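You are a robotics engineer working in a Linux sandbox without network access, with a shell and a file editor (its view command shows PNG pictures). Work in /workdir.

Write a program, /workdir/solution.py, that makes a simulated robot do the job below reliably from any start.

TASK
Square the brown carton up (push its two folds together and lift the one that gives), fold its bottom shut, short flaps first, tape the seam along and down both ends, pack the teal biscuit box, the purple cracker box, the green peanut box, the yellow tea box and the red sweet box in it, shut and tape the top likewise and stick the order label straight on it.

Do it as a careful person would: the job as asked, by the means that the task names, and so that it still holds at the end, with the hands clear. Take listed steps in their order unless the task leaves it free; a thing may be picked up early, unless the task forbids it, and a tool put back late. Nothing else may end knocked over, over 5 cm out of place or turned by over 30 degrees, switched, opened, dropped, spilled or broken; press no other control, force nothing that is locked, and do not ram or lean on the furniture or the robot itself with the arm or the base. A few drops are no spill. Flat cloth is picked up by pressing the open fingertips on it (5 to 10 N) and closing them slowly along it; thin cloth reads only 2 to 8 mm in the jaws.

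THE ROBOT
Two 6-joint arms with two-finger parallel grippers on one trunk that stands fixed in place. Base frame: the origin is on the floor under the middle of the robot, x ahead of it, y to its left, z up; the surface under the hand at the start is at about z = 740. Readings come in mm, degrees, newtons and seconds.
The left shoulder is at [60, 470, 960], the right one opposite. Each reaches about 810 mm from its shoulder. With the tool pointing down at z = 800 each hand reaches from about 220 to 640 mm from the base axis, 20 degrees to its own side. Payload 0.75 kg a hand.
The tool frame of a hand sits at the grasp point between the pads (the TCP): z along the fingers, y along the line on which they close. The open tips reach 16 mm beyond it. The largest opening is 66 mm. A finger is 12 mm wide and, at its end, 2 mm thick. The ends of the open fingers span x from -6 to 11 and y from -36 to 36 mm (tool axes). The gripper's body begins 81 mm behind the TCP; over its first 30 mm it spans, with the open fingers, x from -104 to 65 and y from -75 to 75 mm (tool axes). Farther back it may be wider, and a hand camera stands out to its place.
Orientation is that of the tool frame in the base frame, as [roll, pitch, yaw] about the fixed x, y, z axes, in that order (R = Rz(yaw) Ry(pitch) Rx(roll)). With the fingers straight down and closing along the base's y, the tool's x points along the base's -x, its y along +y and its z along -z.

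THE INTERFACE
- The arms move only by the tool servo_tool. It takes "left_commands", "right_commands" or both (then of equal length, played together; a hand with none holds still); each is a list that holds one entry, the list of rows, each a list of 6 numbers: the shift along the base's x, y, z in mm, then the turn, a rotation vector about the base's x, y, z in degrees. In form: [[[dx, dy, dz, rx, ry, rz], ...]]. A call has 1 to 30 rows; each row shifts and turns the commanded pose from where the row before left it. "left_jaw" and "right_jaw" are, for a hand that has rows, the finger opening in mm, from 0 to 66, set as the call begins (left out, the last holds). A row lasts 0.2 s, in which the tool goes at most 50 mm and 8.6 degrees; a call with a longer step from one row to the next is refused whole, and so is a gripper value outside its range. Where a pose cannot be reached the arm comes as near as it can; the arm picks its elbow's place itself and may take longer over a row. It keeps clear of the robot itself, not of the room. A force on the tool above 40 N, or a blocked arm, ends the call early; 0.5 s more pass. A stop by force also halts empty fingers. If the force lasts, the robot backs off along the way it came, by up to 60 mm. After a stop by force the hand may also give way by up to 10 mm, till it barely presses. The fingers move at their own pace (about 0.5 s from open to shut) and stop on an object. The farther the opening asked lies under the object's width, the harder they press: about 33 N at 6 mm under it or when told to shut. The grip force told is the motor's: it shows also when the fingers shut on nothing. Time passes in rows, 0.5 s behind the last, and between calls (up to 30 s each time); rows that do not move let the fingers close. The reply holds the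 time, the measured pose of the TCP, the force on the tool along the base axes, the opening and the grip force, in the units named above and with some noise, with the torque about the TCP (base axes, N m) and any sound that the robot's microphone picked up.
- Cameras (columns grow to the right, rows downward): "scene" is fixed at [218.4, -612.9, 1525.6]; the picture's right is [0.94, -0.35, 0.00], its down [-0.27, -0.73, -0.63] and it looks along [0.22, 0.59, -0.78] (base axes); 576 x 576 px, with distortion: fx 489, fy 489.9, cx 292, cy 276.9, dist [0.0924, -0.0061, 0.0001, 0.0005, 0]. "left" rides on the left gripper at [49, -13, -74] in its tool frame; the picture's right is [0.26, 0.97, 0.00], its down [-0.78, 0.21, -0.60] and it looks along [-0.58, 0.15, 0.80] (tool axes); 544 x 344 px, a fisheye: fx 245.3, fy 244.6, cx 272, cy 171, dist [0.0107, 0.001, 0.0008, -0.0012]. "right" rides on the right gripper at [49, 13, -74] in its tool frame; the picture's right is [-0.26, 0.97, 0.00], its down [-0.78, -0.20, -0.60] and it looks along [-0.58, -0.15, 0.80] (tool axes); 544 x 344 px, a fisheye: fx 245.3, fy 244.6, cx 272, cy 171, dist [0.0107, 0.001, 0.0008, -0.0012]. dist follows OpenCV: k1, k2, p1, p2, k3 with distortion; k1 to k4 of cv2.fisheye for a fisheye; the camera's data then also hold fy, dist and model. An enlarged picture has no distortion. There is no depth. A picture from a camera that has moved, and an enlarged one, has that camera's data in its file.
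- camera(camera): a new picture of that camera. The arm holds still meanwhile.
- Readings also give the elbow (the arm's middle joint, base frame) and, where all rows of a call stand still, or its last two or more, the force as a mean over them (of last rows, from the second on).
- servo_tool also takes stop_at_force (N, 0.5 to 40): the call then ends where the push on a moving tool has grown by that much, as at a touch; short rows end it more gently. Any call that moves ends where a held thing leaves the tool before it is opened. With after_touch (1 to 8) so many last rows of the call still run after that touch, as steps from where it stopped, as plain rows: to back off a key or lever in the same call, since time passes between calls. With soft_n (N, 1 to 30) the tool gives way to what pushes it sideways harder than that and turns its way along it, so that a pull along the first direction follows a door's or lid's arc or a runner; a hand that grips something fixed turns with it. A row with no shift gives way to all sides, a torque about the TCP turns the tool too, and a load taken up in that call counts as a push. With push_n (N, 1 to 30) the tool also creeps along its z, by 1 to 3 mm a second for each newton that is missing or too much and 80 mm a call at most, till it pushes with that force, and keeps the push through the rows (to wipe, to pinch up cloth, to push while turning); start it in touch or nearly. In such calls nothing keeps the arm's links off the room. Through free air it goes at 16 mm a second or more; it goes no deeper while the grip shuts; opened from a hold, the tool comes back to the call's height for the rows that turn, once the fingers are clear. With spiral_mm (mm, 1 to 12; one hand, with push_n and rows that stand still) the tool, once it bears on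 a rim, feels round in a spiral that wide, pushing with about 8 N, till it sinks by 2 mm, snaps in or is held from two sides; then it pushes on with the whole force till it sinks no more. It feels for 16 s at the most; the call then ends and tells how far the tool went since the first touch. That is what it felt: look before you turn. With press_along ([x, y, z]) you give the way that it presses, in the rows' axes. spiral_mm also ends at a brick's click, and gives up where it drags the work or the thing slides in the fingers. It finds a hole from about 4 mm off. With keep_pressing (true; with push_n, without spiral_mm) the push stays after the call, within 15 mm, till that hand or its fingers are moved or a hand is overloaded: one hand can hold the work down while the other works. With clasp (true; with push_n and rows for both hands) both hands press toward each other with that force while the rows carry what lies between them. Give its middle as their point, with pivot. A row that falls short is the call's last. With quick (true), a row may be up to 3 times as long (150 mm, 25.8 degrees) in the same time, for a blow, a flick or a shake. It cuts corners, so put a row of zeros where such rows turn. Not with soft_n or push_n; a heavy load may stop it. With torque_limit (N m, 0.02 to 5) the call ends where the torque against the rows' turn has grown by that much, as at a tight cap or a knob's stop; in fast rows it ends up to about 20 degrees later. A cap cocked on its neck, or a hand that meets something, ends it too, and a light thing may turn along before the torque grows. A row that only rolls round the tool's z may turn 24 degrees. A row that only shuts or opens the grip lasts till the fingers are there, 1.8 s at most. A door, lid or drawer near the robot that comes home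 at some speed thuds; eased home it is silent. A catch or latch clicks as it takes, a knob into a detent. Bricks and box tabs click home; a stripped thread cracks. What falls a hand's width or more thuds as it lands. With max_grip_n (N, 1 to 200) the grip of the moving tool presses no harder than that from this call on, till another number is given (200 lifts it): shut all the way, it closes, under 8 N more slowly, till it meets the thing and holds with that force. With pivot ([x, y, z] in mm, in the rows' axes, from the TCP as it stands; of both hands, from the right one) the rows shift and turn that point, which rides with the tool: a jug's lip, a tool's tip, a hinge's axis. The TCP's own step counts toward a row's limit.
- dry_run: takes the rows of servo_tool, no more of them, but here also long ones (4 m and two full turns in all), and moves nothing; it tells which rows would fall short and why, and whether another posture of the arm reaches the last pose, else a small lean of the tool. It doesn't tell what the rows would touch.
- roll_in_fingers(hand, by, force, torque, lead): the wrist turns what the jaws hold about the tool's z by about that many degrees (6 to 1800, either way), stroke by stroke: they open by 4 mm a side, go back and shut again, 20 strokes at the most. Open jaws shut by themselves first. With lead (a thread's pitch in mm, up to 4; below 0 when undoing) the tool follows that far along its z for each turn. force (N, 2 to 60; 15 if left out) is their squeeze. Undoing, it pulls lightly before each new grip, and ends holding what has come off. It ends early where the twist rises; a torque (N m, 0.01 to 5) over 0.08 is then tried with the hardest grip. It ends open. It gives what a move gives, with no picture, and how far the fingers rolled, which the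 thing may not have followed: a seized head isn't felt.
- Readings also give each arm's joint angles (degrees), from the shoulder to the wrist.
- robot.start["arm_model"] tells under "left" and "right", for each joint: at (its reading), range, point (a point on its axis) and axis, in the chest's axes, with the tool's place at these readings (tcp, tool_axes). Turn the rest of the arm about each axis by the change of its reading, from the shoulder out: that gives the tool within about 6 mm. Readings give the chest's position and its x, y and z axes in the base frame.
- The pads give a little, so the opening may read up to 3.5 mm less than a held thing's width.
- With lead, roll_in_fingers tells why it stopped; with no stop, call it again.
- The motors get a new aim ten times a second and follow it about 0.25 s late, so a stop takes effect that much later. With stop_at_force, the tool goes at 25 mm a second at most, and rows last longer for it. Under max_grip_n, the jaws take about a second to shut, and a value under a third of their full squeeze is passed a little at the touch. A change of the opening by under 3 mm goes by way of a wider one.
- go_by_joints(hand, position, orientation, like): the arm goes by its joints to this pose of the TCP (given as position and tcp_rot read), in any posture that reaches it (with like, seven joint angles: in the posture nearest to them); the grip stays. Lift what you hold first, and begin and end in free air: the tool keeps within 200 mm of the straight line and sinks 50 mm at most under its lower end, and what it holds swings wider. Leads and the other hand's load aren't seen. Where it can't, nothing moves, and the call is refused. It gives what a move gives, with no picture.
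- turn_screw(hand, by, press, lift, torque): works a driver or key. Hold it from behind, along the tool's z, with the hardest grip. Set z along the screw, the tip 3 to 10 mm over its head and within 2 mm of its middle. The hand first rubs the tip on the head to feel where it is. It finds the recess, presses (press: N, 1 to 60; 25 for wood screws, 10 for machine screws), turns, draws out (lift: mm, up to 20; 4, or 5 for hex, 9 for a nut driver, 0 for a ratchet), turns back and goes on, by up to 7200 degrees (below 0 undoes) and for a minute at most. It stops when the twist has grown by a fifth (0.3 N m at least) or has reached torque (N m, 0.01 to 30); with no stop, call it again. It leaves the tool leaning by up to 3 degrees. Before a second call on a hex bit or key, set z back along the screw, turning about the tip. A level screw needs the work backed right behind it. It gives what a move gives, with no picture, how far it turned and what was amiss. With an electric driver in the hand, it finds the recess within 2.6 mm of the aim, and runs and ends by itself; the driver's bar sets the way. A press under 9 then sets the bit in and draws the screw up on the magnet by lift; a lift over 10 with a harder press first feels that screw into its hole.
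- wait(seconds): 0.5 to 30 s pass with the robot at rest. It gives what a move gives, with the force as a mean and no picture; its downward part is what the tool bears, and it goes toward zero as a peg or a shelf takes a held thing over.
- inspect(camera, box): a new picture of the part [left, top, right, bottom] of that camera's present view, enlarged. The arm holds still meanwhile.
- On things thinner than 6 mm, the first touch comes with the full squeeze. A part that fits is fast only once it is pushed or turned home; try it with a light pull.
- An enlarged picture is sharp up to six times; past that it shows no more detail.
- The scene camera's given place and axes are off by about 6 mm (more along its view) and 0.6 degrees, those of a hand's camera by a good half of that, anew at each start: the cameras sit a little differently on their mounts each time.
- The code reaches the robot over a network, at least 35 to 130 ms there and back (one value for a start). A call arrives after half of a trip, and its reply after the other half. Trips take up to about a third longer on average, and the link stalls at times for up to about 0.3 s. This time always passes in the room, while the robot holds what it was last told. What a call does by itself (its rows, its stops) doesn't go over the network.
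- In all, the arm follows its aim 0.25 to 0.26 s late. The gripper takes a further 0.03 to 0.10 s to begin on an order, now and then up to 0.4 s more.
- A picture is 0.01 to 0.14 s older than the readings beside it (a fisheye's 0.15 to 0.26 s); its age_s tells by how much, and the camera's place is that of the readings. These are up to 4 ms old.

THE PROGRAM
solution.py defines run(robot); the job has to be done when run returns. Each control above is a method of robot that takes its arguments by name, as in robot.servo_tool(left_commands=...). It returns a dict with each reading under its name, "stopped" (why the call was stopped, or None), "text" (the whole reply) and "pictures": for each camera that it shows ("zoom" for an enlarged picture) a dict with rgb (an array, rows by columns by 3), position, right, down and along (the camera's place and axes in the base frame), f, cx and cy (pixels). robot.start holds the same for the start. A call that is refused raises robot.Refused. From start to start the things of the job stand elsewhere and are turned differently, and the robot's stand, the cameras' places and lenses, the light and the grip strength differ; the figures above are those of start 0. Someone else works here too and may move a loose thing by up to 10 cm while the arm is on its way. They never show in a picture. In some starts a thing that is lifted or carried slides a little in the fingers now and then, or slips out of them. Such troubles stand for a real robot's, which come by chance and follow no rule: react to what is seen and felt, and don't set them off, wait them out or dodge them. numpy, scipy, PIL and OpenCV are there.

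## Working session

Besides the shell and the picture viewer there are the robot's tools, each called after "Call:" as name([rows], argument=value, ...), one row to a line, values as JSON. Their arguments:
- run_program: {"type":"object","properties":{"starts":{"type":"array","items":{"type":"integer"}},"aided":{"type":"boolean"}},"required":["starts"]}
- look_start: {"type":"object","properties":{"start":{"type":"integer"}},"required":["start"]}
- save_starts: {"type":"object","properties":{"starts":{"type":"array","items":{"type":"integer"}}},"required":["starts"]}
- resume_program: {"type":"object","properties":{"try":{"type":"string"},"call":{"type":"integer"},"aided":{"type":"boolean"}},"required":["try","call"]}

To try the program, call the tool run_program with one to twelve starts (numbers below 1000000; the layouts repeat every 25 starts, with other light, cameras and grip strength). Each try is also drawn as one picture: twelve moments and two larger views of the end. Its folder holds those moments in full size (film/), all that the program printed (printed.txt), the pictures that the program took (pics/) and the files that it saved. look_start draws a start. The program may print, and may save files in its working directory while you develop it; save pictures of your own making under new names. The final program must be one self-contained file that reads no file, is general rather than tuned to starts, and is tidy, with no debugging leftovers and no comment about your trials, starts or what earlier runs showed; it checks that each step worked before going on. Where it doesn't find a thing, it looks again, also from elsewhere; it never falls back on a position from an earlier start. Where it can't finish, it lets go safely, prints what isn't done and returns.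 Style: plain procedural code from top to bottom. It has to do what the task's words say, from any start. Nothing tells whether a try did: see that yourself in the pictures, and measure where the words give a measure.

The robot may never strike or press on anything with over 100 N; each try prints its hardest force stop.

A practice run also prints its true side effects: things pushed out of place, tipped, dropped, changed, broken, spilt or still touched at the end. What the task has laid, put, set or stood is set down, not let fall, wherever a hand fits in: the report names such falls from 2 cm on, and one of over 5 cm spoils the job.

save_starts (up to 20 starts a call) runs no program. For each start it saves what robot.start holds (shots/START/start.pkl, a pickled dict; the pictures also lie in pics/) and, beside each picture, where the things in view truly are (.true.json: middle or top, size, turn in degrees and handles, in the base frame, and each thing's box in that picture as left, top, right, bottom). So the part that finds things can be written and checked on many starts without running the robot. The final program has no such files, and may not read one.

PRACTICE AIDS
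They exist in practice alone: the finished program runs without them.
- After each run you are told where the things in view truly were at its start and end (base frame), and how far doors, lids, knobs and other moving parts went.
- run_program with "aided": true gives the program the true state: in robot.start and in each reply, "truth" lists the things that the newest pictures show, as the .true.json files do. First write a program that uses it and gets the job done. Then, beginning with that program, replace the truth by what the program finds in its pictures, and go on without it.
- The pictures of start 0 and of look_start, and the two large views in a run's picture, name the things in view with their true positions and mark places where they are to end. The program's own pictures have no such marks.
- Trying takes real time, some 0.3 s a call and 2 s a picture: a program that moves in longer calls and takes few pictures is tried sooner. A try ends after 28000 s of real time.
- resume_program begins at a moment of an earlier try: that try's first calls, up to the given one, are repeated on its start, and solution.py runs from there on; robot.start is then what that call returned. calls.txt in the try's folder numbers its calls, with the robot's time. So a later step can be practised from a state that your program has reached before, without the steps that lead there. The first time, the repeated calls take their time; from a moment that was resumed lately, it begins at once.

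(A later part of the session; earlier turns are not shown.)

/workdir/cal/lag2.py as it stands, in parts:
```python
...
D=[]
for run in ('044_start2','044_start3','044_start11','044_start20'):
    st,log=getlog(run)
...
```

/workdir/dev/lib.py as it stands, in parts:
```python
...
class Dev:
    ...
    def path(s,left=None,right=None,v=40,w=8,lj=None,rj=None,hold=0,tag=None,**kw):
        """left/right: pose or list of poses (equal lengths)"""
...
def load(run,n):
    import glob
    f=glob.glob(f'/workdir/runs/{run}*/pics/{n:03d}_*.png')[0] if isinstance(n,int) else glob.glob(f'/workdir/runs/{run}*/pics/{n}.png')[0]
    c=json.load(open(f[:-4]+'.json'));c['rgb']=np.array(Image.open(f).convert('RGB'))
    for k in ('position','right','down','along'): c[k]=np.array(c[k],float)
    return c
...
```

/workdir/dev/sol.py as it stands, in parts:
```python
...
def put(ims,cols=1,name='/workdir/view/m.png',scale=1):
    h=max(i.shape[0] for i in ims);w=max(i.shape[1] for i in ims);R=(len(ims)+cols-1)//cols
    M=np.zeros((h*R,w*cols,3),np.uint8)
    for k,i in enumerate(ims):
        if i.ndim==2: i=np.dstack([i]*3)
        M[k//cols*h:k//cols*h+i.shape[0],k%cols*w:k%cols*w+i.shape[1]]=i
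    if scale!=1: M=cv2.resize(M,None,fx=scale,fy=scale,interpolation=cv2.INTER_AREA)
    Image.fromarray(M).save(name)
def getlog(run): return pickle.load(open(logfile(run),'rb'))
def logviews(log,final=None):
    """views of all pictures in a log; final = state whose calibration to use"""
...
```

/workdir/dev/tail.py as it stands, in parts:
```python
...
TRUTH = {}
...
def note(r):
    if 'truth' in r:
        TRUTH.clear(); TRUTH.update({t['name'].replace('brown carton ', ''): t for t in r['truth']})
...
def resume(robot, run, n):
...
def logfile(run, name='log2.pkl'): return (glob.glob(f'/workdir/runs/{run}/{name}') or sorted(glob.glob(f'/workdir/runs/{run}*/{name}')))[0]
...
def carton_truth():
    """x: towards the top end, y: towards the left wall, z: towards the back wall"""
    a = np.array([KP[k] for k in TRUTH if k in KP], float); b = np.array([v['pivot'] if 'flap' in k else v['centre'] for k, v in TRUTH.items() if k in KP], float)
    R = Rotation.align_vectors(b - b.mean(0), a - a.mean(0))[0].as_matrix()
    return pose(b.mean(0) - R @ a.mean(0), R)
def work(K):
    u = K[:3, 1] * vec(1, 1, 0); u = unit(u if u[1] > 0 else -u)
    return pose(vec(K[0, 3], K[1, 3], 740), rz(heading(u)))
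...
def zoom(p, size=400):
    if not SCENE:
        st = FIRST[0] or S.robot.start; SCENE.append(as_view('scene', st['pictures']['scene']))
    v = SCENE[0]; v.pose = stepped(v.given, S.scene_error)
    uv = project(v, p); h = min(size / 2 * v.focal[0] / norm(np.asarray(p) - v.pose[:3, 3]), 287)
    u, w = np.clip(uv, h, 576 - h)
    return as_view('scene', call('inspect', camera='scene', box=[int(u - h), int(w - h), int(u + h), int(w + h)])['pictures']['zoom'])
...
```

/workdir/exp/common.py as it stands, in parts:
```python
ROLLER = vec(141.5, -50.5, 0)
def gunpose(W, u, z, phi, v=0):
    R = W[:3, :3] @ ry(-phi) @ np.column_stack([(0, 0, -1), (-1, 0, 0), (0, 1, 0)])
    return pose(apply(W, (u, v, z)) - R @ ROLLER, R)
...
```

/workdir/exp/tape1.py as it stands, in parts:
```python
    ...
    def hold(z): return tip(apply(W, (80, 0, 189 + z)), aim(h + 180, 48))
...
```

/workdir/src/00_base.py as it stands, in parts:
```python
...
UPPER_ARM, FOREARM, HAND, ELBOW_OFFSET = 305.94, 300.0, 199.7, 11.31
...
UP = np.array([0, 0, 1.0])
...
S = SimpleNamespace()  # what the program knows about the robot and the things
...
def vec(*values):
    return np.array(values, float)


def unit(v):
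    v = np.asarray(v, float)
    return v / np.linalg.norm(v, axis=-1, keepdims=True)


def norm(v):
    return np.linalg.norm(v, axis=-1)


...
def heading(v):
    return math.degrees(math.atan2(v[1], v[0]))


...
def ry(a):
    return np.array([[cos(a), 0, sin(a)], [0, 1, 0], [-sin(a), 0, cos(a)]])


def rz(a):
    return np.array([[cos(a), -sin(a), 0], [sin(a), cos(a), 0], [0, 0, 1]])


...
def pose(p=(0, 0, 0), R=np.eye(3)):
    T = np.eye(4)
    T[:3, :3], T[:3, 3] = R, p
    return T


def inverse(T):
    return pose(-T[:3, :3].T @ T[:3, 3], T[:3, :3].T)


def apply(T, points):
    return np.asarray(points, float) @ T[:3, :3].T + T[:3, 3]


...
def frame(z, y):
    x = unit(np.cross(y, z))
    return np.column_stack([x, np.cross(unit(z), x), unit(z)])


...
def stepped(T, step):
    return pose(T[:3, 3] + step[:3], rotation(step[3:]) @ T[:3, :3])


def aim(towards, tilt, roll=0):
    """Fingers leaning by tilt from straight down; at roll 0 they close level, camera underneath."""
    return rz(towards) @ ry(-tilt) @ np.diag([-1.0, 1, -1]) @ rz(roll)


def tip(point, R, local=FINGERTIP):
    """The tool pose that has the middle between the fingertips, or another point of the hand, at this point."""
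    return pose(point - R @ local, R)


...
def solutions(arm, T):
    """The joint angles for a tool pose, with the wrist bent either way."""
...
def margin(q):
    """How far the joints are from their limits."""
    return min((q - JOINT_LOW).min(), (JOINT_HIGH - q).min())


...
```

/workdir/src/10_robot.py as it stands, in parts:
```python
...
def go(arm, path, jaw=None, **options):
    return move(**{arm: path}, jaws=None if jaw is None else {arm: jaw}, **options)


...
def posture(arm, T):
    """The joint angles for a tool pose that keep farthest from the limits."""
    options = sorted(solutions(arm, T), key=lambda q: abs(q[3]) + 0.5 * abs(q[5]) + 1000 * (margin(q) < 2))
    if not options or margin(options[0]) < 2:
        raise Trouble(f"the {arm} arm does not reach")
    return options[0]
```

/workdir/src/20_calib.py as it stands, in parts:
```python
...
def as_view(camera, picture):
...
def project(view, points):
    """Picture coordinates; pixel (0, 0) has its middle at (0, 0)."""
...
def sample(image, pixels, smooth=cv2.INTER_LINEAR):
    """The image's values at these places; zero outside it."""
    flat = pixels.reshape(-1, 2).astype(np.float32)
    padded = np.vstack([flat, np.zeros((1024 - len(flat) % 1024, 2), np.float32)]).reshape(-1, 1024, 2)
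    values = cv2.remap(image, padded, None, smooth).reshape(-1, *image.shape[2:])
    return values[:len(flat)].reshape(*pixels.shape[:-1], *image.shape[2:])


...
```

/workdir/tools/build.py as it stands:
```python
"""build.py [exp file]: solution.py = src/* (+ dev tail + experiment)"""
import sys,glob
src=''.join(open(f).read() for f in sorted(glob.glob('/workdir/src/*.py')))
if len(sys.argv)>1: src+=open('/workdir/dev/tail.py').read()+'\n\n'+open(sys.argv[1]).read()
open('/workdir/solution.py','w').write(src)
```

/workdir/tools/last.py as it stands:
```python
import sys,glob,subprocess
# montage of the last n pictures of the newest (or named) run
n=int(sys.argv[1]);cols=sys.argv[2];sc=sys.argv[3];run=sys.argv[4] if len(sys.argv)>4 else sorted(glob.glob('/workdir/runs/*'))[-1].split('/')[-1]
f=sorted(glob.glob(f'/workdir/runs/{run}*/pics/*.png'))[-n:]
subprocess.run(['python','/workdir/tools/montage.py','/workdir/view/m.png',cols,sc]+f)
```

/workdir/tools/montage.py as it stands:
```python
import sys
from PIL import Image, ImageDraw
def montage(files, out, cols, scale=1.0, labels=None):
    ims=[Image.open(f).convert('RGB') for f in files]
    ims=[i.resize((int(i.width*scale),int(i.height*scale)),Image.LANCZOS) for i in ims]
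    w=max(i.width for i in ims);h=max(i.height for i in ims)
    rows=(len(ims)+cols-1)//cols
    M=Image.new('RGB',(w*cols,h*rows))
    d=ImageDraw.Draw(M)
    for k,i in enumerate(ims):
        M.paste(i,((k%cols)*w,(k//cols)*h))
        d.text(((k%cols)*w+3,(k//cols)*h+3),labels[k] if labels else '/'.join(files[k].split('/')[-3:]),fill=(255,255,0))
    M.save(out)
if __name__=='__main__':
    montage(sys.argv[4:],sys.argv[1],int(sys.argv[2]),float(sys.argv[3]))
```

Call:
resume_program(try="052_start2", call=134, aided=true)

```text
start 2: the program ran to its end; ended at 276 s after 24 calls; force stops 0; side effects: tape gun is still touched; picture: runs/053_start2/film.png
truly, at the start (base frame, mm): brown carton middle [434.0, 50.0, 742.0], turned -90.0 degrees; teal biscuit box middle [359.0, 225.0, 758.0], turned 2.0 degrees; brown carton inside top [384.0, 50.0, 818.0], turned -90.0 degrees; purple cracker box middle [319.0, 326.0, 760.0], turned 175.0 degrees; green peanut box middle [509.0, 253.0, 757.0], turned -135.0 degrees; yellow tea box middle [667.0, 123.0, 761.0], turned 96.0 degrees; red sweet box middle [606.0, 313.0, 753.0], turned -93.0 degrees; order label middle [649.0, -145.0, 815.0], turned -90.0 degrees; brown carton back bottom flap middle [340.0, -100.0, 751.0], turned to 0.0 degrees (shut 90.0, open 0.0); brown carton front bottom flap middle [340.0, 50.0, 742.0], turned to 0.0 degrees (shut 90.0, open 0.0); brown carton back wall middle [434.0, -100.0, 751.0], turned to 178.0 degrees (shut 90.0, open 0.0); brown carton left bottom flap middle [344.0, 85.0, 748.0], turned to 0.0 degrees (shut 90.0, open 0.0); brown carton left wall middle [434.0, 85.0, 748.0], turned to 2.0 degrees (shut 90.0, open 0.0); brown carton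 back top flap middle [528.0, -100.0, 751.0], turned to 0.0 degrees (shut 90.0, open 0.0); brown carton front top flap middle [528.0, 50.0, 742.0], turned to 0.0 degrees (shut 90.0, open 0.0); brown carton left top flap middle [524.0, 85.0, 748.0], turned to 0.0 degrees (shut 90.0, open 0.0)
truly, at the end (base frame, mm): brown carton middle [373.0, -213.0, 871.0], turned -53.0 degrees; teal biscuit box middle [356.0, 227.0, 758.0], turned 3.0 degrees; brown carton inside top [434.0, -167.0, 921.0], turned -53.0 degrees; purple cracker box middle [319.0, 326.0, 760.0], turned 175.0 degrees; green peanut box middle [509.0, 253.0, 757.0], turned -135.0 degrees; yellow tea box middle [667.0, 123.0, 761.0], turned 96.0 degrees; red sweet box middle [606.0, 313.0, 753.0], turned -93.0 degrees; order label middle [649.0, -145.0, 815.0], turned -90.0 degrees; red tape gun middle [521.0, -285.0, 1154.0], turned 125.0 degrees; brown carton left bottom flap middle [391.0, -111.0, 923.0], turned to 90.4 degrees (shut 90.0, open 0.0); brown carton left wall middle [369.0, -79.0, 871.0], turned to 87.8 degrees (shut 90.0, open 0.0); brown carton front bottom flap middle [403.0, -190.0, 927.0], turned to 90.3 degrees (shut 90.0, open 0.0); brown carton back bottom flap middle [468.0, -148.0, 927.0], turned to 90.4 degrees (shut 90.0, open 0.0); brown carton left top flap middle [369.0, -80.0, 782.0], turned to 1.2 degrees (shut 90.0, open 0.0); brown carton back wall middle [499.0, -125.0, 871.0], turned to 92.2 degrees (shut 90.0, open 0.0); brown carton right bottom flap middle [481.0, -227.0, 919.0], turned to 95.8 degrees (shut 90.0, open 0.0)
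truly, parts that move: brown carton back bottom flap turns from 90 (shut) to 0 (open) degrees: 0 at the start, 0 to 90.5 on the way, 90.4 at the end; brown carton front bottom flap turns from 90 (shut) to 0 (open) degrees: 0 at the start, 0 to 90.4 on the way, 90.3 at the end; brown carton back wall turns from 90 (shut) to 0 (open) degrees: 178 at the start, 92.2 to 178 on the way, 92.2 at the end; brown carton left bottom flap turns from 90 (shut) to 0 (open) degrees: 0 at the start, 0 to 91.7 on the way, 90.4 at the end; brown carton left wall turns from 90 (shut) to 0 (open) degrees: 2 at the start, 2 to 87.8 on the way, 87.8 at the end; brown carton back top flap turns from 90 (shut) to 0 (open) degrees: 0 at the start, 0 to 1.8 on the way, 0.8 at the end; brown carton front top flap turns from 90 (shut) to 0 (open) degrees: 0 at the start, 0 to 0 on the way, 0 at the end; brown carton left top flap turns from 90 (shut) to 0 (open) degrees: 0 at the start, 0 to 5.2 on the way, 1.2 at the end
] top roller [-53.   2. 202.] phi 8 axis [0.0, 1.0, -0.0] F [ -3. -10.   7.] >>heard: rip, rip
      gun 90 roller [-52.    4.4 199.5] w 21.6
  K141 [ 435. -167.  871.] up 1.0 h 126 baB=90 bw=92 frB=90 leB=91 leT=5 riB=96
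[141] pushed roller [ 12.   0. 202.] phi 8 axis [0.03, 1.0, -0.0] F [-1. -6.  5.] >>heard: rip
      gun 89 roller [ 12.3   2.6 199.5] w 21.6
[142] top roller [ 44.   5. 201.] phi 0 axis [0.0, 1.0, 0.01] F [-2.  8. -4.] >>heard: rip, rip
      gun 89 roller [ 45.1   8.9 200.3] w 21.6
[144] side |L [ 60 -64 194] e[ 0 -2  5] r1 F[-10  -3  28] w0
  K144 [ 436. -169.  871.] up 1.0 h 126 baB=90 bw=92 frB=90 leB=91 riB=96
[145] end roller [109.   5. 196.] phi -49 axis [0.0, 1.0, 0.01] F [-11.  10.  -6.] >>heard: rip, rip
      gun 89 roller [111.2  13.3 197.7] w 22.1
  K145 [ 436. -168.  871.] up 1.0 h 126 baB=90 bw=92 frB=90 leB=91 riB=96
[146] hop roller [132.  -1. 184.] phi -50 axis [0.0, 1.0, -0.02] F [ 14. -14.  -3.] 
      gun 91 roller [135.4   5.7 183.7] w 21.6
[146] settled roller [132.  -1. 184.] phi -50 axis [0.0, 1.0, -0.02] F [ 14. -14.  -3.] 
      gun 91 roller [135.4   5.7 183.7] w 21.6
[147] touch roller [112.  -2. 186.] phi -50 axis [0.03, 1.0, -0.01] F [ 20. -15.  -1.] >>heard: rip
      gun 91 roller [115.8   1.3 182. ] w 22.6
  K147 [ 436. -169.  871.] up 1.0 h 126 baB=90 bw=92 frB=90 leB=91 riB=96
[148] down roller [111.  -1. 173.] phi -51 axis [0.03, 1.0, -0.01] F [ 20. -15.  -2.] 
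      gun 90 roller [114.4   2.1 168.3] w 22.8
[149] down roller [110.  -2. 166.] phi -51 axis [0.03, 1.0, -0.01] F [10. -8. -1.] 
      gun 91 roller [114.    1.  161.1] w 22.8
[150] down roller [110.  -3. 151.] phi -50 axis [0.03, 1.0, -0.02] F [ 7. -2.  0.] 
      gun 91 roller [113.8   0.2 145.9] w 22.8
[151] tip roller [110.  -3. 145.] phi -43 axis [0.03, 1.0, -0.01] F [ 17. -13.  -3.] >>heard: snap
      gun 90 roller [114.5   0.2 139.1] w 22.8
[152] tip roller [112.  -3. 146.] phi -35 axis [0.03, 1.0, -0.01] F [ 13. -11.  -2.] 
      gun 90 roller [117.    2.3 139.9] w 22.8
[153] tip roller [114.  -5. 149.] phi -27 axis [0.01, 1.0, -0.02] F [ 14. -10.   1.] 
      gun 91 roller [119.4   1.  144. ] w 22.8
[154] off roller [166.  -2. 154.] phi -26 axis [0.0, 1.0, -0.01] F [-10.  10.  -9.] 
      gun 90 roller [171.    1.4 148.6] w 22.8
  K154 [ 436. -169.  872.] up 1.0 h 126 baB=90 bw=92 frB=90 leB=91 riB=96
[155] away roller [-52.  -1. 303.] phi 20 axis [0.01, 1.0, -0.01] F [  6.  11. -14.] 
      gun 90 roller [-49.6   1.7 296.5] w 21.6
```

```bash
cd /workdir; head -6 runs/053_start2/printed.txt | cut -c1-200; python tools/last.py 2 2 1
```

```text
  K134 [ 399. -112.  871.] up 1.0 h 125 baB=90 bw=92 frB=90 leB=92 riB=96
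[136] settled roller [-101.    0.  210.] phi 8 axis [0.0, 1.0, -0.0] F [ -3. -14.   1.] 
      gun 90 roller [-101.3    3.5  207.9] w 21.6
[137] down roller [-102.    3.  202.] phi 8 axis [-0.01, 1.0, -0.01] F [-1. -5.  1.] >>heard: rip
      gun 90 roller [-101.6    6.3  200.6] w 21.6
[138] top roller [-53.   2. 202.] phi 8 axis [0.0, 1.0, -0.0] F [ -3. -10.   7.] >>heard: rip, rip
```

View /workdir/view/m.png

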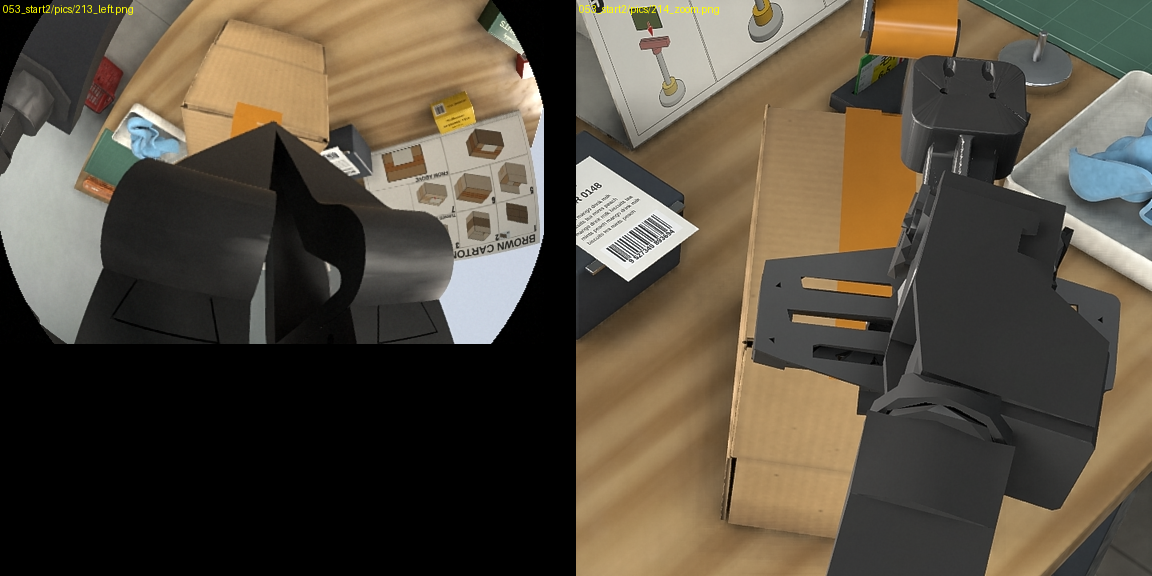

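```bash
cd /workdir; cat > /tmp/t.py <<'E'
import sys; sys.path.insert(0,'/workdir/dev')
from sol import *
exec(open('/workdir/exp/common.py').read())
st,log=getlog(sys.argv[1])
for n,(name,kw,r,s) in enumerate(log):
    note(r)
    if n+1>=int(sys.argv[2]) and name=='servo_tool' and 'right_commands' in kw:
        vars(S).update(s); W=work(carton_truth()); t=TRUTH['red tape gun']
        c=apply(inverse(W),t['centre']); d=c-apply(inverse(W),t['handles'][0])
        phi=heading((-d[2],d[0]))-heading((92.7,17.8))*-1
        phi=heading((-d[2],d[0]))+heading((92.7,17.8))
        R=ry(-phi) @ np.column_stack([(0, 0, -1), (-1, 0, 0), (0, 1, 0)])
        print(n+1,r.get('heard'),'phi',round(phi,1),'roller',(c+R@ROLLER)[[0,2]],'blade',(c+R@vec(129.5,-25.5,0))[[0,2]],'foot',t['foot_top_z'][0]-740)
E
python /tmp/t.py 053_start2 128
```

```text
128 None phi 8.7 roller [-135.7  145.8] blade [-162.2  153.8] foot 117.0
129 rip phi 3.5 roller [-124.8  140.8] blade [-150.4  151.3] foot 123.0
130 rip phi 3.1 roller [-124.4  179.5] blade [-150.   190.1] foot 162.0
131 None phi 8.2 roller [-107.2  209.2] blade [-133.6  217.5] foot 182.0
132 None phi 7.4 roller [-114.1  208.1] blade [-140.4  216.8] foot 182.0
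133 None phi 7.4 roller [-112.4  209.1] blade [-138.8  217.8] foot 183.0
134 None phi 7.4 roller [-112.4  207.1] blade [-138.8  215.8] foot 180.0
135 None phi 7.7 roller [-103.   203.5] blade [-129.4  212.1] foot 176.0
136 None phi 7.7 roller [-101.9  207.5] blade [-128.3  216.1] foot 181.0
137 rip phi 7.7 roller [-101.6  200.5] blade [-128.   209.1] foot 173.0
138 rip, rip phi 8.2 roller [-50.8 200.2] blade [-77.2 208.5] foot 173.0
142 rip, rip phi 0.6 roller [ 49.3 201. ] blade [ 24.2 212.8] foot 187.0
145 rip, rip phi -51.0 roller [107.5 199.7] blade [101.1 226.7] foot 183.0
146 None phi -49.7 roller [136.8 182.9] blade [129.8 209.8] foot 166.0
147 rip phi -45.8 roller [126.6 176.1] blade [117.8 202.4] foot 159.0
148 None phi -45.3 roller [127.  161.6] blade [117.9 187.8] foot 145.0
149 None phi -45.3 roller [126.4 154.6] blade [117.4 180.8] foot 138.0
150 None phi -45.3 roller [125.8 139.6] blade [116.8 165.8] foot 123.0
151 snap phi -37.1 roller [129.3 133.7] blade [116.6 158.3] foot 118.0
152 None phi -28.8 roller [132.6 136.7] blade [116.5 159.2] foot 121.0
153 None phi -20.9 roller [135.9 142.8] blade [116.9 162.9] foot 127.0
154 None phi -19.8 roller [186.6 147.8] blade [167.2 167.5] foot 132.0
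155 None phi 20.8 roller [-46.8 298.6] blade [-74.5 301. ] foot 248.0
```

```bash
cd /workdir; python - <<'E'
import sys; sys.path.insert(0,'dev')
from sol import *
import glob
ims=[]
for f in sorted(glob.glob('runs/02[2-7]*/pics/*zoom.png')+glob.glob('runs/00[1-5]*/pics/*zoom.png')): print(f,end=' ')
st,log=getlog('044_start3'); V=logviews(log,log[-1][3])
def ortho(v,c,z,size=340,step=0.5):
    x,y=np.meshgrid(np.arange(-size/2,size/2,step),np.arange(size/4,-size/4,-step))
    return sample(v.rgb,project(v,np.dstack([x+c[0],y+c[1],0*x+z])),cv2.INTER_CUBIC)
d=[(norm(project(v,(640,-620,790))-(272,120)) if v.camera=='right' else 1e9) for v in V]
put([ortho(V[i],(560,-600),770) for i in np.argsort(d)[:3]]+[ortho(V[-1],(560,-600),770)],2)
E
```

```text
runs/003_start2/pics/003_zoom.png runs/003_start2/pics/004_zoom.png runs/003_start2/pics/005_zoom.png runs/003_start2/pics/006_zoom.png runs/003_start2/pics/007_zoom.png runs/003_start2/pics/008_zoom.png runs/003_start2/pics/009_zoom.png runs/004_start2/pics/006_zoom.png runs/004_start2/pics/010_zoom.png runs/004_start2/pics/013_zoom.png runs/004_start2/pics/016_zoom.png runs/004_start2/pics/019_zoom.png runs/004_start2/pics/022_zoom.png runs/004_start2/pics/024_zoom.png runs/004_start2/pics/026_zoom.png runs/005_start1/pics/003_zoom.png runs/005_start1/pics/004_zoom.png runs/005_start1/pics/005_zoom.png runs/005_start3/pics/003_zoom.png runs/005_start3/pics/004_zoom.png runs/005_start3/pics/005_zoom.png runs/022_start2/pics/040_zoom.png runs/022_start2/pics/047_zoom.png runs/023_start2/pics/053_zoom.png runs/023_start2/pics/062_zoom.png runs/024_start2/pics/005_zoom.png runs/024_start2/pics/007_zoom.png runs/024_start2/pics/011_zoom.png runs/025_start2/pics/013_zoom.png runs/025_start2/pics/017_zoom.png runs/025_start2/pics/022_zoom.png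 runs/025_start2/pics/028_zoom.png runs/025_start2/pics/030_zoom.png runs/026_start2/pics/032_zoom.png runs/026_start2/pics/036_zoom.png runs/026_start2/pics/039_zoom.png runs/026_start2/pics/042_zoom.png runs/026_start2/pics/045_zoom.png runs/027_start2/pics/033_zoom.png runs/027_start2/pics/037_zoom.png runs/027_start2/pics/040_zoom.png runs/027_start2/pics/043_zoom.png runs/027_start2/pics/047_zoom.png 
```

View /workdir/view/m.png

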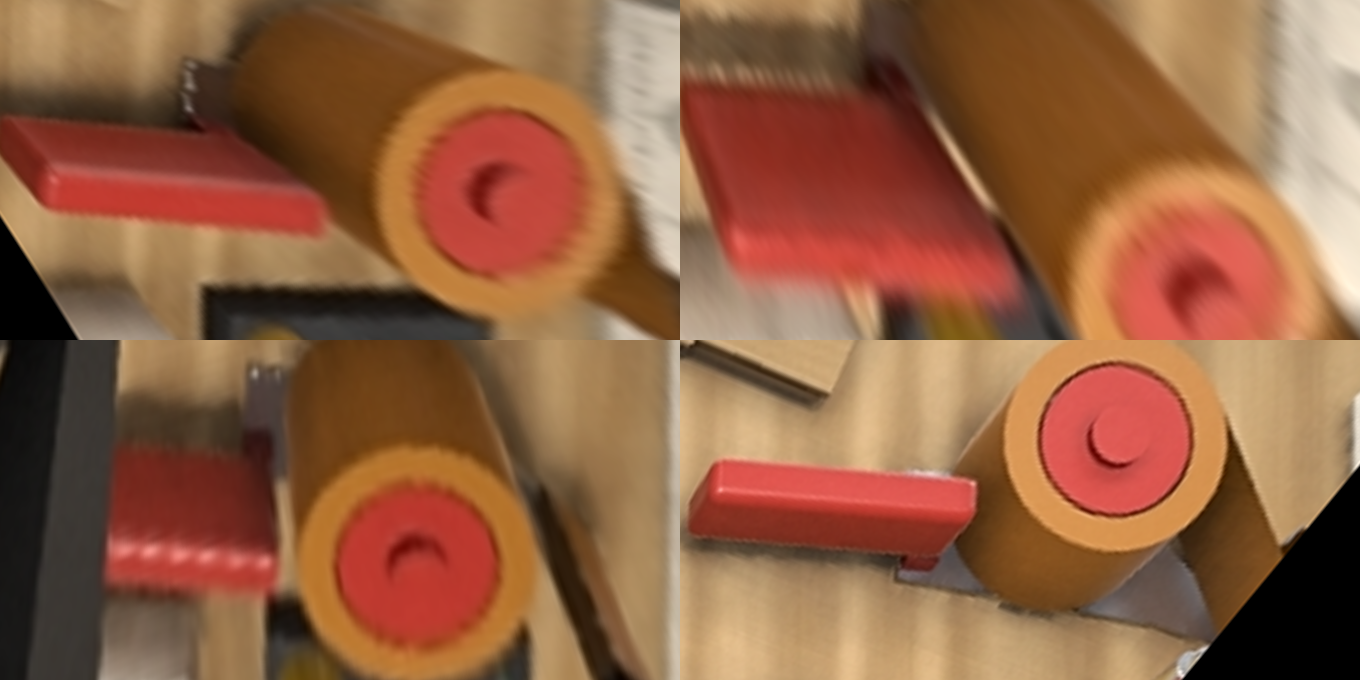

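```bash
cd /workdir
cat > /tmp/t.py <<'E'
import sys; sys.path.insert(0,'/workdir/dev')
from sol import *
exec(open('/workdir/exp/common.py').read())
grasp=pose((-54.6,-12.6,-7.8), ry(-50) @ aim(0, 0, 180))
def mg(arm,T):
    s=solutions(arm,T)
    if not s: return -9
    q=s[0]; return min(margin(q),(q[2]-ELBOW_OFFSET-12), abs(q[4])-5)
for x in (400,430):
 print('x',x,'   (gun first, gun last, holdA, holdB, longflap)')
 for y in (0,-50,-100,-150,-200,-250,-300):
  o=f'{y:5d}'
  for h in (110,120,130,140,150,160):
    W=pose((x,y,740),rz(h)); m=[]
    m.append(min(mg('right',gunpose(W,-125,top+d,8)@grasp) for top in (189,117) for d in (-50,20)))
    m.append(min(mg('right',gunpose(W,u,top+d,-59)@grasp) for top in (189,117) for u,d in ((120,-50),(135,10))))
    m.append(min(mg('left',tip(apply(W,(80,0,top)),aim(h+180,48))) for top in (189,117)))
    m.append(min(mg('left',tip(apply(W,(60,-62,top)),aim(h+130,58))) for top in (189,117)))
    o+=f' |{h}:'+','.join(f'{v:3.0f}' for v in m)
  print(o)
E
python /tmp/t.py
```

```text
x 400    (gun first, gun last, holdA, holdB, longflap)
    0 |110: 25, -9, 14, 23 |120: 27, -9,  5, 30 |130: 33, -9,  3, 37 |140: 15, -9, 13, 42 |150: -9, -9, 23, 31 |160: -9, 32, 34, 19
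  -50 |110: 23, -9, 11, 18 |120: 26, -9, -0, 26 |130: 33, -9,  3, 33 |140: 27, -9, 15, 38 |150: -7, 28, 26, 27 |160: -9, 39, 37, 14
 -100 |110: 22, -9,  8, 10 |120: 27, -9, -3, 21 |130: 35, -9,  6, 29 |140: 35, 20, 18, 34 |150: 14, 30, 30, 23 |160: -9, 39, 30, 10
 -150 |110: 24, -9,  8, -9 |120: 30, -9,  3, 14 |130: 37, 12, 11, 23 |140: 39, 23, 22, 29 |150: 23, 31, 27, 19 |160: -9, 38, 20,  6
 -200 |110: 27, -9, 12, -9 |120: 34,  3, 10,  2 |130: 41, 17, 18, 16 |140: 36, 25, 22, 23 |150: 27, 32, 16, 16 |160:  1, 37, -9,  4
 -250 |110: 32, -9, 18, -9 |120: 39, 12, 18, -9 |130: 40, 20, 15,  4 |140: 33, 26,  5, 14 |150: 24, 31, -9, 15 |160:  7, 34, -9,  3
 -300 |110: 37,  8, -9, -9 |120: 42, 16, -9, -9 |130: 35, 21, -9, -9 |140: 28, 26, -9, -9 |150: 20, 29, -9,  8 |160:  8, 29, -9, 10
x 430    (gun first, gun last, holdA, holdB, longflap)
    0 |110: 26, -9, 17, 17 |120: 29, -9,  6, 26 |130: 24, -9,  1, 33 |140: -9, -9, 10, 39 |150: -9, -9, 20, 33 |160: -9, 32, 31, 21
  -50 |110: 24, -9, 13, 11 |120: 29, -9,  1, 22 |130: 34, -9,  0, 30 |140: 12, -9, 12, 36 |150: -9, 28, 24, 29 |160: -9, 40, 35, 16
 -100 |110: 24, -9, 11, -9 |120: 29, -9,  0, 16 |130: 37, -9,  4, 25 |140: 22, 23, 16, 31 |150: -9, 34, 28, 25 |160: -9, 43, 28, 12
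 -150 |110: 25, -9, 12, -9 |120: 32, -9,  5,  8 |130: 40, 13, 10, 19 |140: 28, 27, 21, 26 |150: -0, 35, 25, 21 |160: -9, 43, 18,  9
 -200 |110: 28, -9, 16, -9 |120: 35, -1, 12, -9 |130: 42, 20, 18, 10 |140: 32, 29, 20, 19 |150:  9, 36, 14, 19 |160: -9, 42, -9,  6
 -250 |110: 32, -9, 14, -9 |120: 40, 15, 14, -9 |130: 38, 23, 12, -9 |140: 30, 30, -9,  9 |150: 12, 35, -9, 16 |160: -9, 36, -9,  6
 -300 |110: 37, 11, -9, -9 |120: 41, 19, -9, -9 |130: 34, 25, -9, -9 |140: 26, 30, -9, -9 |150: 11, 34, -9, -5 |160: -9, 27, -9,  7
```

```bash
cd /workdir; for r in 030 037 038 039 040; do echo "== $r"; sed -n '/^def run/,$p' runs/${r}_start2/solution.py | cut -c1-250; done; cat runs/038_start2/printed.txt | cut -c1-200 | head -40
```

```text
== 030
def run(robot):
    d=resume(robot,'028',41)
    K=kshow(d)
    al=20
    G=pose(A(-108,-15,76.75),frame(A(np.cos(np.radians(al)),np.sin(np.radians(al)),0),y=A(0,0,-1)))
    def hand(K,b): return K@about(A(-108,0,76.75),ry(b))@G
    T0=hand(K,15);Tp=T0@pose((0,0,-60))
    q=joints(d.r,'right');q1=ik('right',shift(Tp,(0,0,40)));print(q,q1)
    d.path(right=jpath('right',q,q1,8)+[Tp],rj=50,tag='pre')
    d.path(right=T0,v=20,hold=1,tag='in');d.pic('right');d.zoom(K[:3,3],450)
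    d.jaw('right',0,tag='shut');kshow(d)
    Kf=pose(A(385,-140,871.5),rz(45)@ry(90));T1=hand(Kf,0)
    for f,l in ((.2,50),(.5,70),(.8,60),(1,40),(1,15),(1,0),(1,-8)):
        d.path(right=shift(interp(T0,T1,f),(0,0,l)),v=15,w=5,tag=f);kshow(d)
        if f==.5 or l==40: d.zoom(A(420,-80,860),450)
    d.jaw('right',40,tag='open');kshow(d)
    d.rel('right',(0,0,40),tag='up');d.zoom(A(420,-80,860),450);kshow(d)
== 037
def run(robot):
    d=resume(robot,'030',46)
    K=kshow(d)
    T0=d.cmd['right'];G=inv(K)@T0
    Kf=pose(A(395,-130,871.5),rz(30)@ry(90))
    G1=about(A(-108,0,76.75),ry(-18))@G
    Ts=[]
    for ph,yaw,f,xy in ((0,-3,0,None),(20,3,.5,(325,-85)),(40,10,1,(340,-115)),(60,20,1,(375,-125)),(75,27,1,(420,-120)),(90,30,1,None)):
        s,c=sc(ph);Kk=pose(A(0,0,740+131.5*s+78.5*c+24),rz(yaw)@ry(ph));T=Kk@interp(G,G1,f)
        T[:2,3]=xy if xy else (T0[:2,3] if ph==0 else (Kf@G1)[:2,3]);Ts.append(T)
    d.path(right=Ts,v=15,w=5);kshow(d)
    d.path(right=shift(Kf@G1,(0,0,5)),v=6);d.jaw('right',40)
    T=d.cmd['right']
    d.path(right=pose(T[:3,3]+A(0,0,62),rv(A(.64,-.77,0)*15)@T[:3,:3]),v=15);K=kshow(d,Kf)
    W=work(K);h=heading(W[:3,0])
    Rs={'left':aim(h+180,45,0),'right':aim(h,45,0)}
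    def at(arm,ph,s=50,off=0,F=0,v=0):
        a,b=sc(ph);u=111.75-s*a+(3+off)*b;z=183+s*b+(3+off)*a;g=-SG[arm]
        if ph>90: u=111.75-s;z=183-s*np.tan(np.radians(ph-90))+3;a,b=1,0
        return push(arm,tip(ap(W,(g*u,v,z)),Rs[arm]),W[:3,:3]@A(-g*b,0,-a)*F)
    d.path(right=shift(d.cmd['right'],(-10,-170,20)))
    transit(d,'right',at('right',0,70,40),60);transit(d,'left',at('left',0,70,60),60)
    for arm,other in (('right','left'),('left','right')):
        d.path(**{other:[at(other,0,-10,25),at(other,0,-10,2)],arm:[at(arm,0,50,25),at(arm,0,50,2)]},v=25)
        for phs in ((15,35),(55,75),(95,110,122)):
            r=d.path(**{arm:[at(arm,ph,F=5) for ph in phs],other:[at(other,0,-10,F=4*max(0,sc(ph+15)[1])) for ph in phs]},v=10,tag='end' if 122 in phs else None)
            K=kshow(d)
            if K[2,0]>-.97 or r['stopped'] or abs(wall(d)-90)>20: return
        d.zoom(A(420,-80,920),400);d.call('wait',seconds=3)
        d.path(**{arm:[at(arm,90),at(arm,60,50,15),at(arm,0,60,35)],other:at(other,0,-10,25)},v=15);K=kshow(d);W=work(K)
    R=aim(h-90,48,0)
    def drag(ph,up=0,F=1):
        a,b=sc(ph)
        if ph<70: T=pose(ap(W,(0,-76.75+76*a,187+76*b+up))-R@A(15.5,0,-12),R)
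        else: T=tip(ap(W,(0,-76.75+48*a,190+48*b)),R)
        return push('right',T,W[:3,:3]@(A(0,b,-a)*5+A(0,-a,-b)*8*b)*F)
    d.path(right=[at('right',0,-10,40),at('right',0,120,30)],rj=0)
    transit(d,'right',drag(0,35,0));d.zoom(A(420,-80,950),400)
    for ph in (0,10,20,35,50,65,80,92):
        r=d.path(right=drag(ph),v=10,tag=ph if ph in(20,92) else None);K=kshow(d)
        if K[2,0]>-.97 or r['stopped']: break
    d.zoom(A(420,-80,920),400)
== 038
def run(robot):
    d=resume(robot,'037',56)
    K=kshow(d)
    W=work(K);h=heading(W[:3,0])
    Rs={'left':aim(h+180,45,0),'right':aim(h,45,0)}
    def at(arm,ph,s=50,off=0,F=0,v=0):
        a,b=sc(ph);u=111.75-s*a+(3+off)*b;z=183+s*b+(3+off)*a;g=-SG[arm]
        if ph>90: u=111.75-s;z=183-s*np.tan(np.radians(ph-90))+3;a,b=1,0
        return push(arm,tip(ap(W,(g*u,v,z)),Rs[arm]),W[:3,:3]@A(-g*b,0,-a)*F)
    for arm,other in (('right','left'),('left','right')):
        if arm=='left': d.path(**{other:[at(other,0,-10,25),at(other,0,-10,2)],arm:[at(arm,0,50,25),at(arm,0,50,2)]},v=25,lj=30,rj=60)
        else: d.jaw('right',28)
        for phs in ((15,35),(55,75),(95,110,122))[2*(arm=='right'):]:
            r=d.path(**{arm:[at(arm,ph,50 if ph<90 else 45,F=5) for ph in phs],other:[at(other,0,-10,F=4*max(0,sc(ph+15)[1])) for ph in phs]},v=10,tag='end' if 122 in phs else None)
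            K=kshow(d)
            if K[2,0]>-.97 or r['stopped'] or abs(wall(d)-90)>20: return
        d.zoom(A(420,-80,920),400);d.call('wait',seconds=3)
        d.path(**{arm:[at(arm,90),at(arm,60,50,15),at(arm,0,60,35)],other:at(other,0,-10,25)},v=15);K=kshow(d);W=work(K)
    R=aim(h-90,48,0)
    def drag(ph,up=0,F=1):
        a,b=sc(ph)
        if ph<70: T=pose(ap(W,(0,-76.75+76*a,187+76*b+up))-R@A(15.5,0,-12),R)
        else: T=tip(ap(W,(0,-76.75+48*a,190+48*b)),R)
        return push('right',T,W[:3,:3]@(A(0,b,-a)*5+A(0,-a,-b)*8*b)*F)
    d.path(right=[at('right',0,-10,40),at('right',0,120,30)],rj=0)
    transit(d,'right',drag(0,35,0));d.zoom(A(420,-80,950),400)
    for ph in (0,10,20,35,50,65,80,92):
        r=d.path(right=drag(ph),v=10,tag=ph if ph in(20,92) else None);K=kshow(d)
        if K[2,0]>-.97 or r['stopped']: break
    d.zoom(A(420,-80,920),400)
== 039
def run(robot):
    d=resume(robot,'038',68)
    K=kshow(d)
    W=work(K);h=heading(W[:3,0])
    def P(*p): return ap(W,p)
    RR=aim(h-90,15,0);RL=aim(h+180,45,0)
    d.path(right=tip(P(-190,20,230),d.cmd['right'][:3,:3]))
    transit(d,'right',tip(P(-190,20,230),RR),66)
    d.path(right=[tip(P(-170,-20,285),RR),tip(P(-88,-20,275),RR),tip(P(-88,-20,220),RR)],left=[tip(P(150,25,260),RL),tip(P(62,25,240),RL),push('left',tip(P(62,25,178),RL),(0,0,-5))],lj=0,v=20,tag='over');kshow(d)
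    d.path(right=push('right',tip(P(-90,-20,150),RR),(0,0,-6)),v=10,tag='down');kshow(d)
    for j in (50,35,20):
        d.path(right=push('right',tip(P(-118+j/2,-20,150),RR),(0,0,-4)),rj=j,max_grip_n=15,hold=3,tag=j);kshow(d)
    d.zoom(P(-60,0,180),350);d.call('wait',seconds=8);kshow(d)
    d.path(right=tip(P(-90,-20,160),RR),rj=66,max_grip_n=200,v=10);d.path(right=tip(P(-90,-20,270),RR),v=25);K=kshow(d)
    for s in (1,2,4,8,16): d.call('wait',seconds=s);print(d.truth['right bottom flap']['now'])
    W=work(K);h=heading(W[:3,0])
    R=aim(h-90,48,0)
    def drag(ph,up=0,F=1):
        a,b=sc(ph)
        if ph<70: T=pose(ap(W,(-45,-76.75+76*a,187+76*b+up))-R@A(15.5,0,-12),R)
        else: T=tip(ap(W,(-45,-76.75+48*a,190+48*b)),R)
        return push('right',T,W[:3,:3]@(A(0,b,-a)*5+A(0,-a,-b)*8*b)*F)
    d.path(right=[tip(P(-90,-20,300),aim(h-90,30)),drag(0,30,0)],rj=0)
    for ph in (0,10,20,35,50,65,80,92):
        r=d.path(right=drag(ph),v=10,tag=ph if ph in(20,92) else None);K=kshow(d)
        if K[2,0]>-.97 or r['stopped'] or d.truth['back bottom flap']['now']<ph-30 and not MOCK[0]: break
    d.zoom(A(420,-80,920),400)
== 040
def run(robot):
    d=resume(robot,'039',79)
    K=kshow(d)
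    W=work(K);h=heading(W[:3,0])
    def P(*p): return ap(W,p)
    RR=aim(h-90,15,0);RL=aim(h+180,45,0)
    d.path(left=[tip(P(75,25,240),RL),tip(P(230,25,290),RL)])
    d.path(right=[tip(P(-90,-20,285),RR),tip(P(90,-20,285),RR),tip(P(90,-20,220),RR)],v=30)
    d.path(right=push('right',tip(P(90,-20,150),RR),(0,0,-6)),v=10);kshow(d)
    d.path(right=push('right',tip(P(106,-20,150),RR),(0,0,-4)),rj=24,max_grip_n=15,v=3,hold=3,tag='pinch');kshow(d)
    d.path(right=tip(P(90,-20,160),RR),rj=66,max_grip_n=200,v=10);d.path(right=tip(P(90,-20,285),RR),v=25);K=kshow(d)
    W=work(K);h=heading(W[:3,0])
    R=aim(h-90,48,0)
    def drag(ph,up=0,F=1):
        a,b=sc(ph)
        if ph<70: T=pose(ap(W,(0,-76.75+76*a,187+76*b+up))-R@A(15.5,0,-12),R)
        else: T=tip(ap(W,(0,-76.75+48*a,190+48*b)),R)
        return push('right',T,W[:3,:3]@(A(0,b,-a)*5+A(0,-a,-b)*6*b)*F)
    d.path(right=[tip(P(60,-20,300),aim(h-90,30)),drag(0,30,0)],rj=0)
    for phs in ((0,10,20,35),(50,65),(80,92)):
        r=d.path(right=[drag(ph) for ph in phs],v=10,tag=92 if 92 in phs else None);K=kshow(d)
        if K[2,0]>-.97 or r['stopped']: return
    d.path(right=[tip(P(0,-25,290),R),tip(P(-30,120,300),R),tip(P(-30,115,245),R)],v=25);K=kshow(d)
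    W=work(K)
    d.path(left=[tip(P(150,-30,290),RL),tip(P(80,-35,250),RL)],v=25)
    d.path(left=push('left',tip(P(80,-35,188),RL),(0,0,-15)),v=10,tag='far held');kshow(d)
    d.zoom(P(0,0,180),400)
    def near(ph,s=58):
        a,b=sc(ph);return push('right',tip(P(-30,76.75-s*a+3*b,187+s*b+3*a),R),W[:3,:3]@A(0,-b,-a)*6)
    for phs in ((0,15,30),(45,60),(75,92)):
        r=d.path(right=[near(ph) for ph in phs],v=10,tag=92 if 92 in phs else None);K=kshow(d)
        if K[2,0]>-.97 or r['stopped']: return
    d.zoom(P(0,0,180),400)
    d.path(left=tip(P(80,-35,260),RL),right=tip(P(-30,40,270),R),v=15);d.call('wait',seconds=3);K=kshow(d);W=work(K)
    d.path(left=tip(P(80,0,250),RL),right=tip(P(-60,150,270),R),lj=60)
    d.path(left=push('left',tip(P(80,0,188),RL),(0,0,-20)),v=10,tag='both held');kshow(d)
    d.zoom(P(0,0,180),400)
  K56 [ 404. -138.  871.] up 1.0 h 122  riB=85 bw=91
[58] end t=93.8 |L p[342.  -30.3 925.2] e[ 3.5  1.9 -0.9] er[ 1.  -0.2  0. ] F[-3.   7.8  1.6] w60.0 |R p[ 443.3 -199.5  915.7] e[-0.3  4.7 12. ] er[ 1.7  0.3 -0.6] F[ 3.8 -1.1 11.3] w28.6
  K58 [ 412. -138.  871.] up 1.0 h 125  riB=123 bw=93
  K61 [ 411. -136.  871.] up 1.0 h 123  riB=82 bw=92
  K63 [ 410. -132.  872.] up 1.0 h 124  leB=35 riB=71 bw=92
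  K64 [ 410. -132.  872.] up 1.0 h 124  leB=78 riB=71 bw=92
[65] end t=106.1 |L p[371.8 -70.8 906. ] e[ 4.6 -2.5  8.5] er[ 0.1 -1.1 -0.1] F[ 1.4 -2.5  5.5] w30.0 |R p[ 477.2 -239.5  922.8] e[-1.   0.9 -3.3] er[ 0.8  1.4 -0.6] F[ 2.6  1.5 -0.8] w60.5
  K65 [ 404. -124.  871.] up 1.0 h 124  leB=119 riB=71 bw=92
  K68 [ 406. -126.  871.] up 1.0 h 122  leB=75 riB=71
  transit right [  10.6   32.8   53.8   43.6  107.4 -103.1] [ 46.4  16.5  84.2 -19.4  33.8  26. ] zmin 983
  K72 [ 429. -119.  871.] up 1.0 h 135  leB=68 riB=71 bw=92
  K73 [ 426. -123.  871.] up 1.0 h 135  baB=5 leB=68 riB=71 bw=91
[74] 20 t=122.2 |R p[ 470.4  -86.  1014.7] e[10.   5.3 34.3] er[ 2.2 -4.3 -0.3] F[ 8.   7.5 19.6] w0.0
  K74 [ 422. -129.  871.] up 1.0 h 135  baB=8 leB=68 riB=71 bw=90
  K75 [ 412. -139.  868.] up 1.0 h 135  baB=8 leB=68 riB=71 bw=90
  K76 [ 405. -144.  868.] up 1.0 h 135  baB=8 leB=69 riB=71 bw=90
  K77 [ 401. -147.  868.] up 1.0 h 135  baB=8 leB=69 riB=71 bw=90
[78] stopped t=125.9 |R p[ 447.7 -105.5 1014.3] e[26.9 12.7 72.9] er[ 4.  -7.2 -0.1] F[-1.  -1.8  1.5] w0.5 STOP stopped in row 1 (right hand): the force on the tool passed its limit at 40 N (the read
  K78 [ 399. -149.  871.] up 1.0 h 136  baB=6 leB=68 riB=71 bw=90
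```

```bash
cd /workdir
cat > exp/handpic.py <<'E'
def run(robot):
    st, log = getlog('044_start3'); resume(robot, '044_start3', len(log))
    cam = stepped(as_view('scene', st['pictures']['scene']).given, S.scene_error)[:3, 3]
    p = vec(480, -520, 1000); d = unit(cam - p - UP * 100)
    z = unit(np.cross(d, np.cross(-UP, d)))
    for y, jaw in ((-d, 50), (np.cross(z, d), 50), (np.cross(d, z), 0)):
        T = pose(p, frame(z, y)); go('right', posture('right', T), jaw=jaw, hold=3); zoom(apply(T, (0, 0, -95)), 300)
def getlog(run): return pickle.load(open(logfile(run),'rb'))
E
python tools/build.py exp/handpic.py; timeout 100 python tools/mock2.py 3; tail -1 runs/044_start3/calls.txt
```

```text
mock ok, time 13 calls 32
26 39.1 s wait
```

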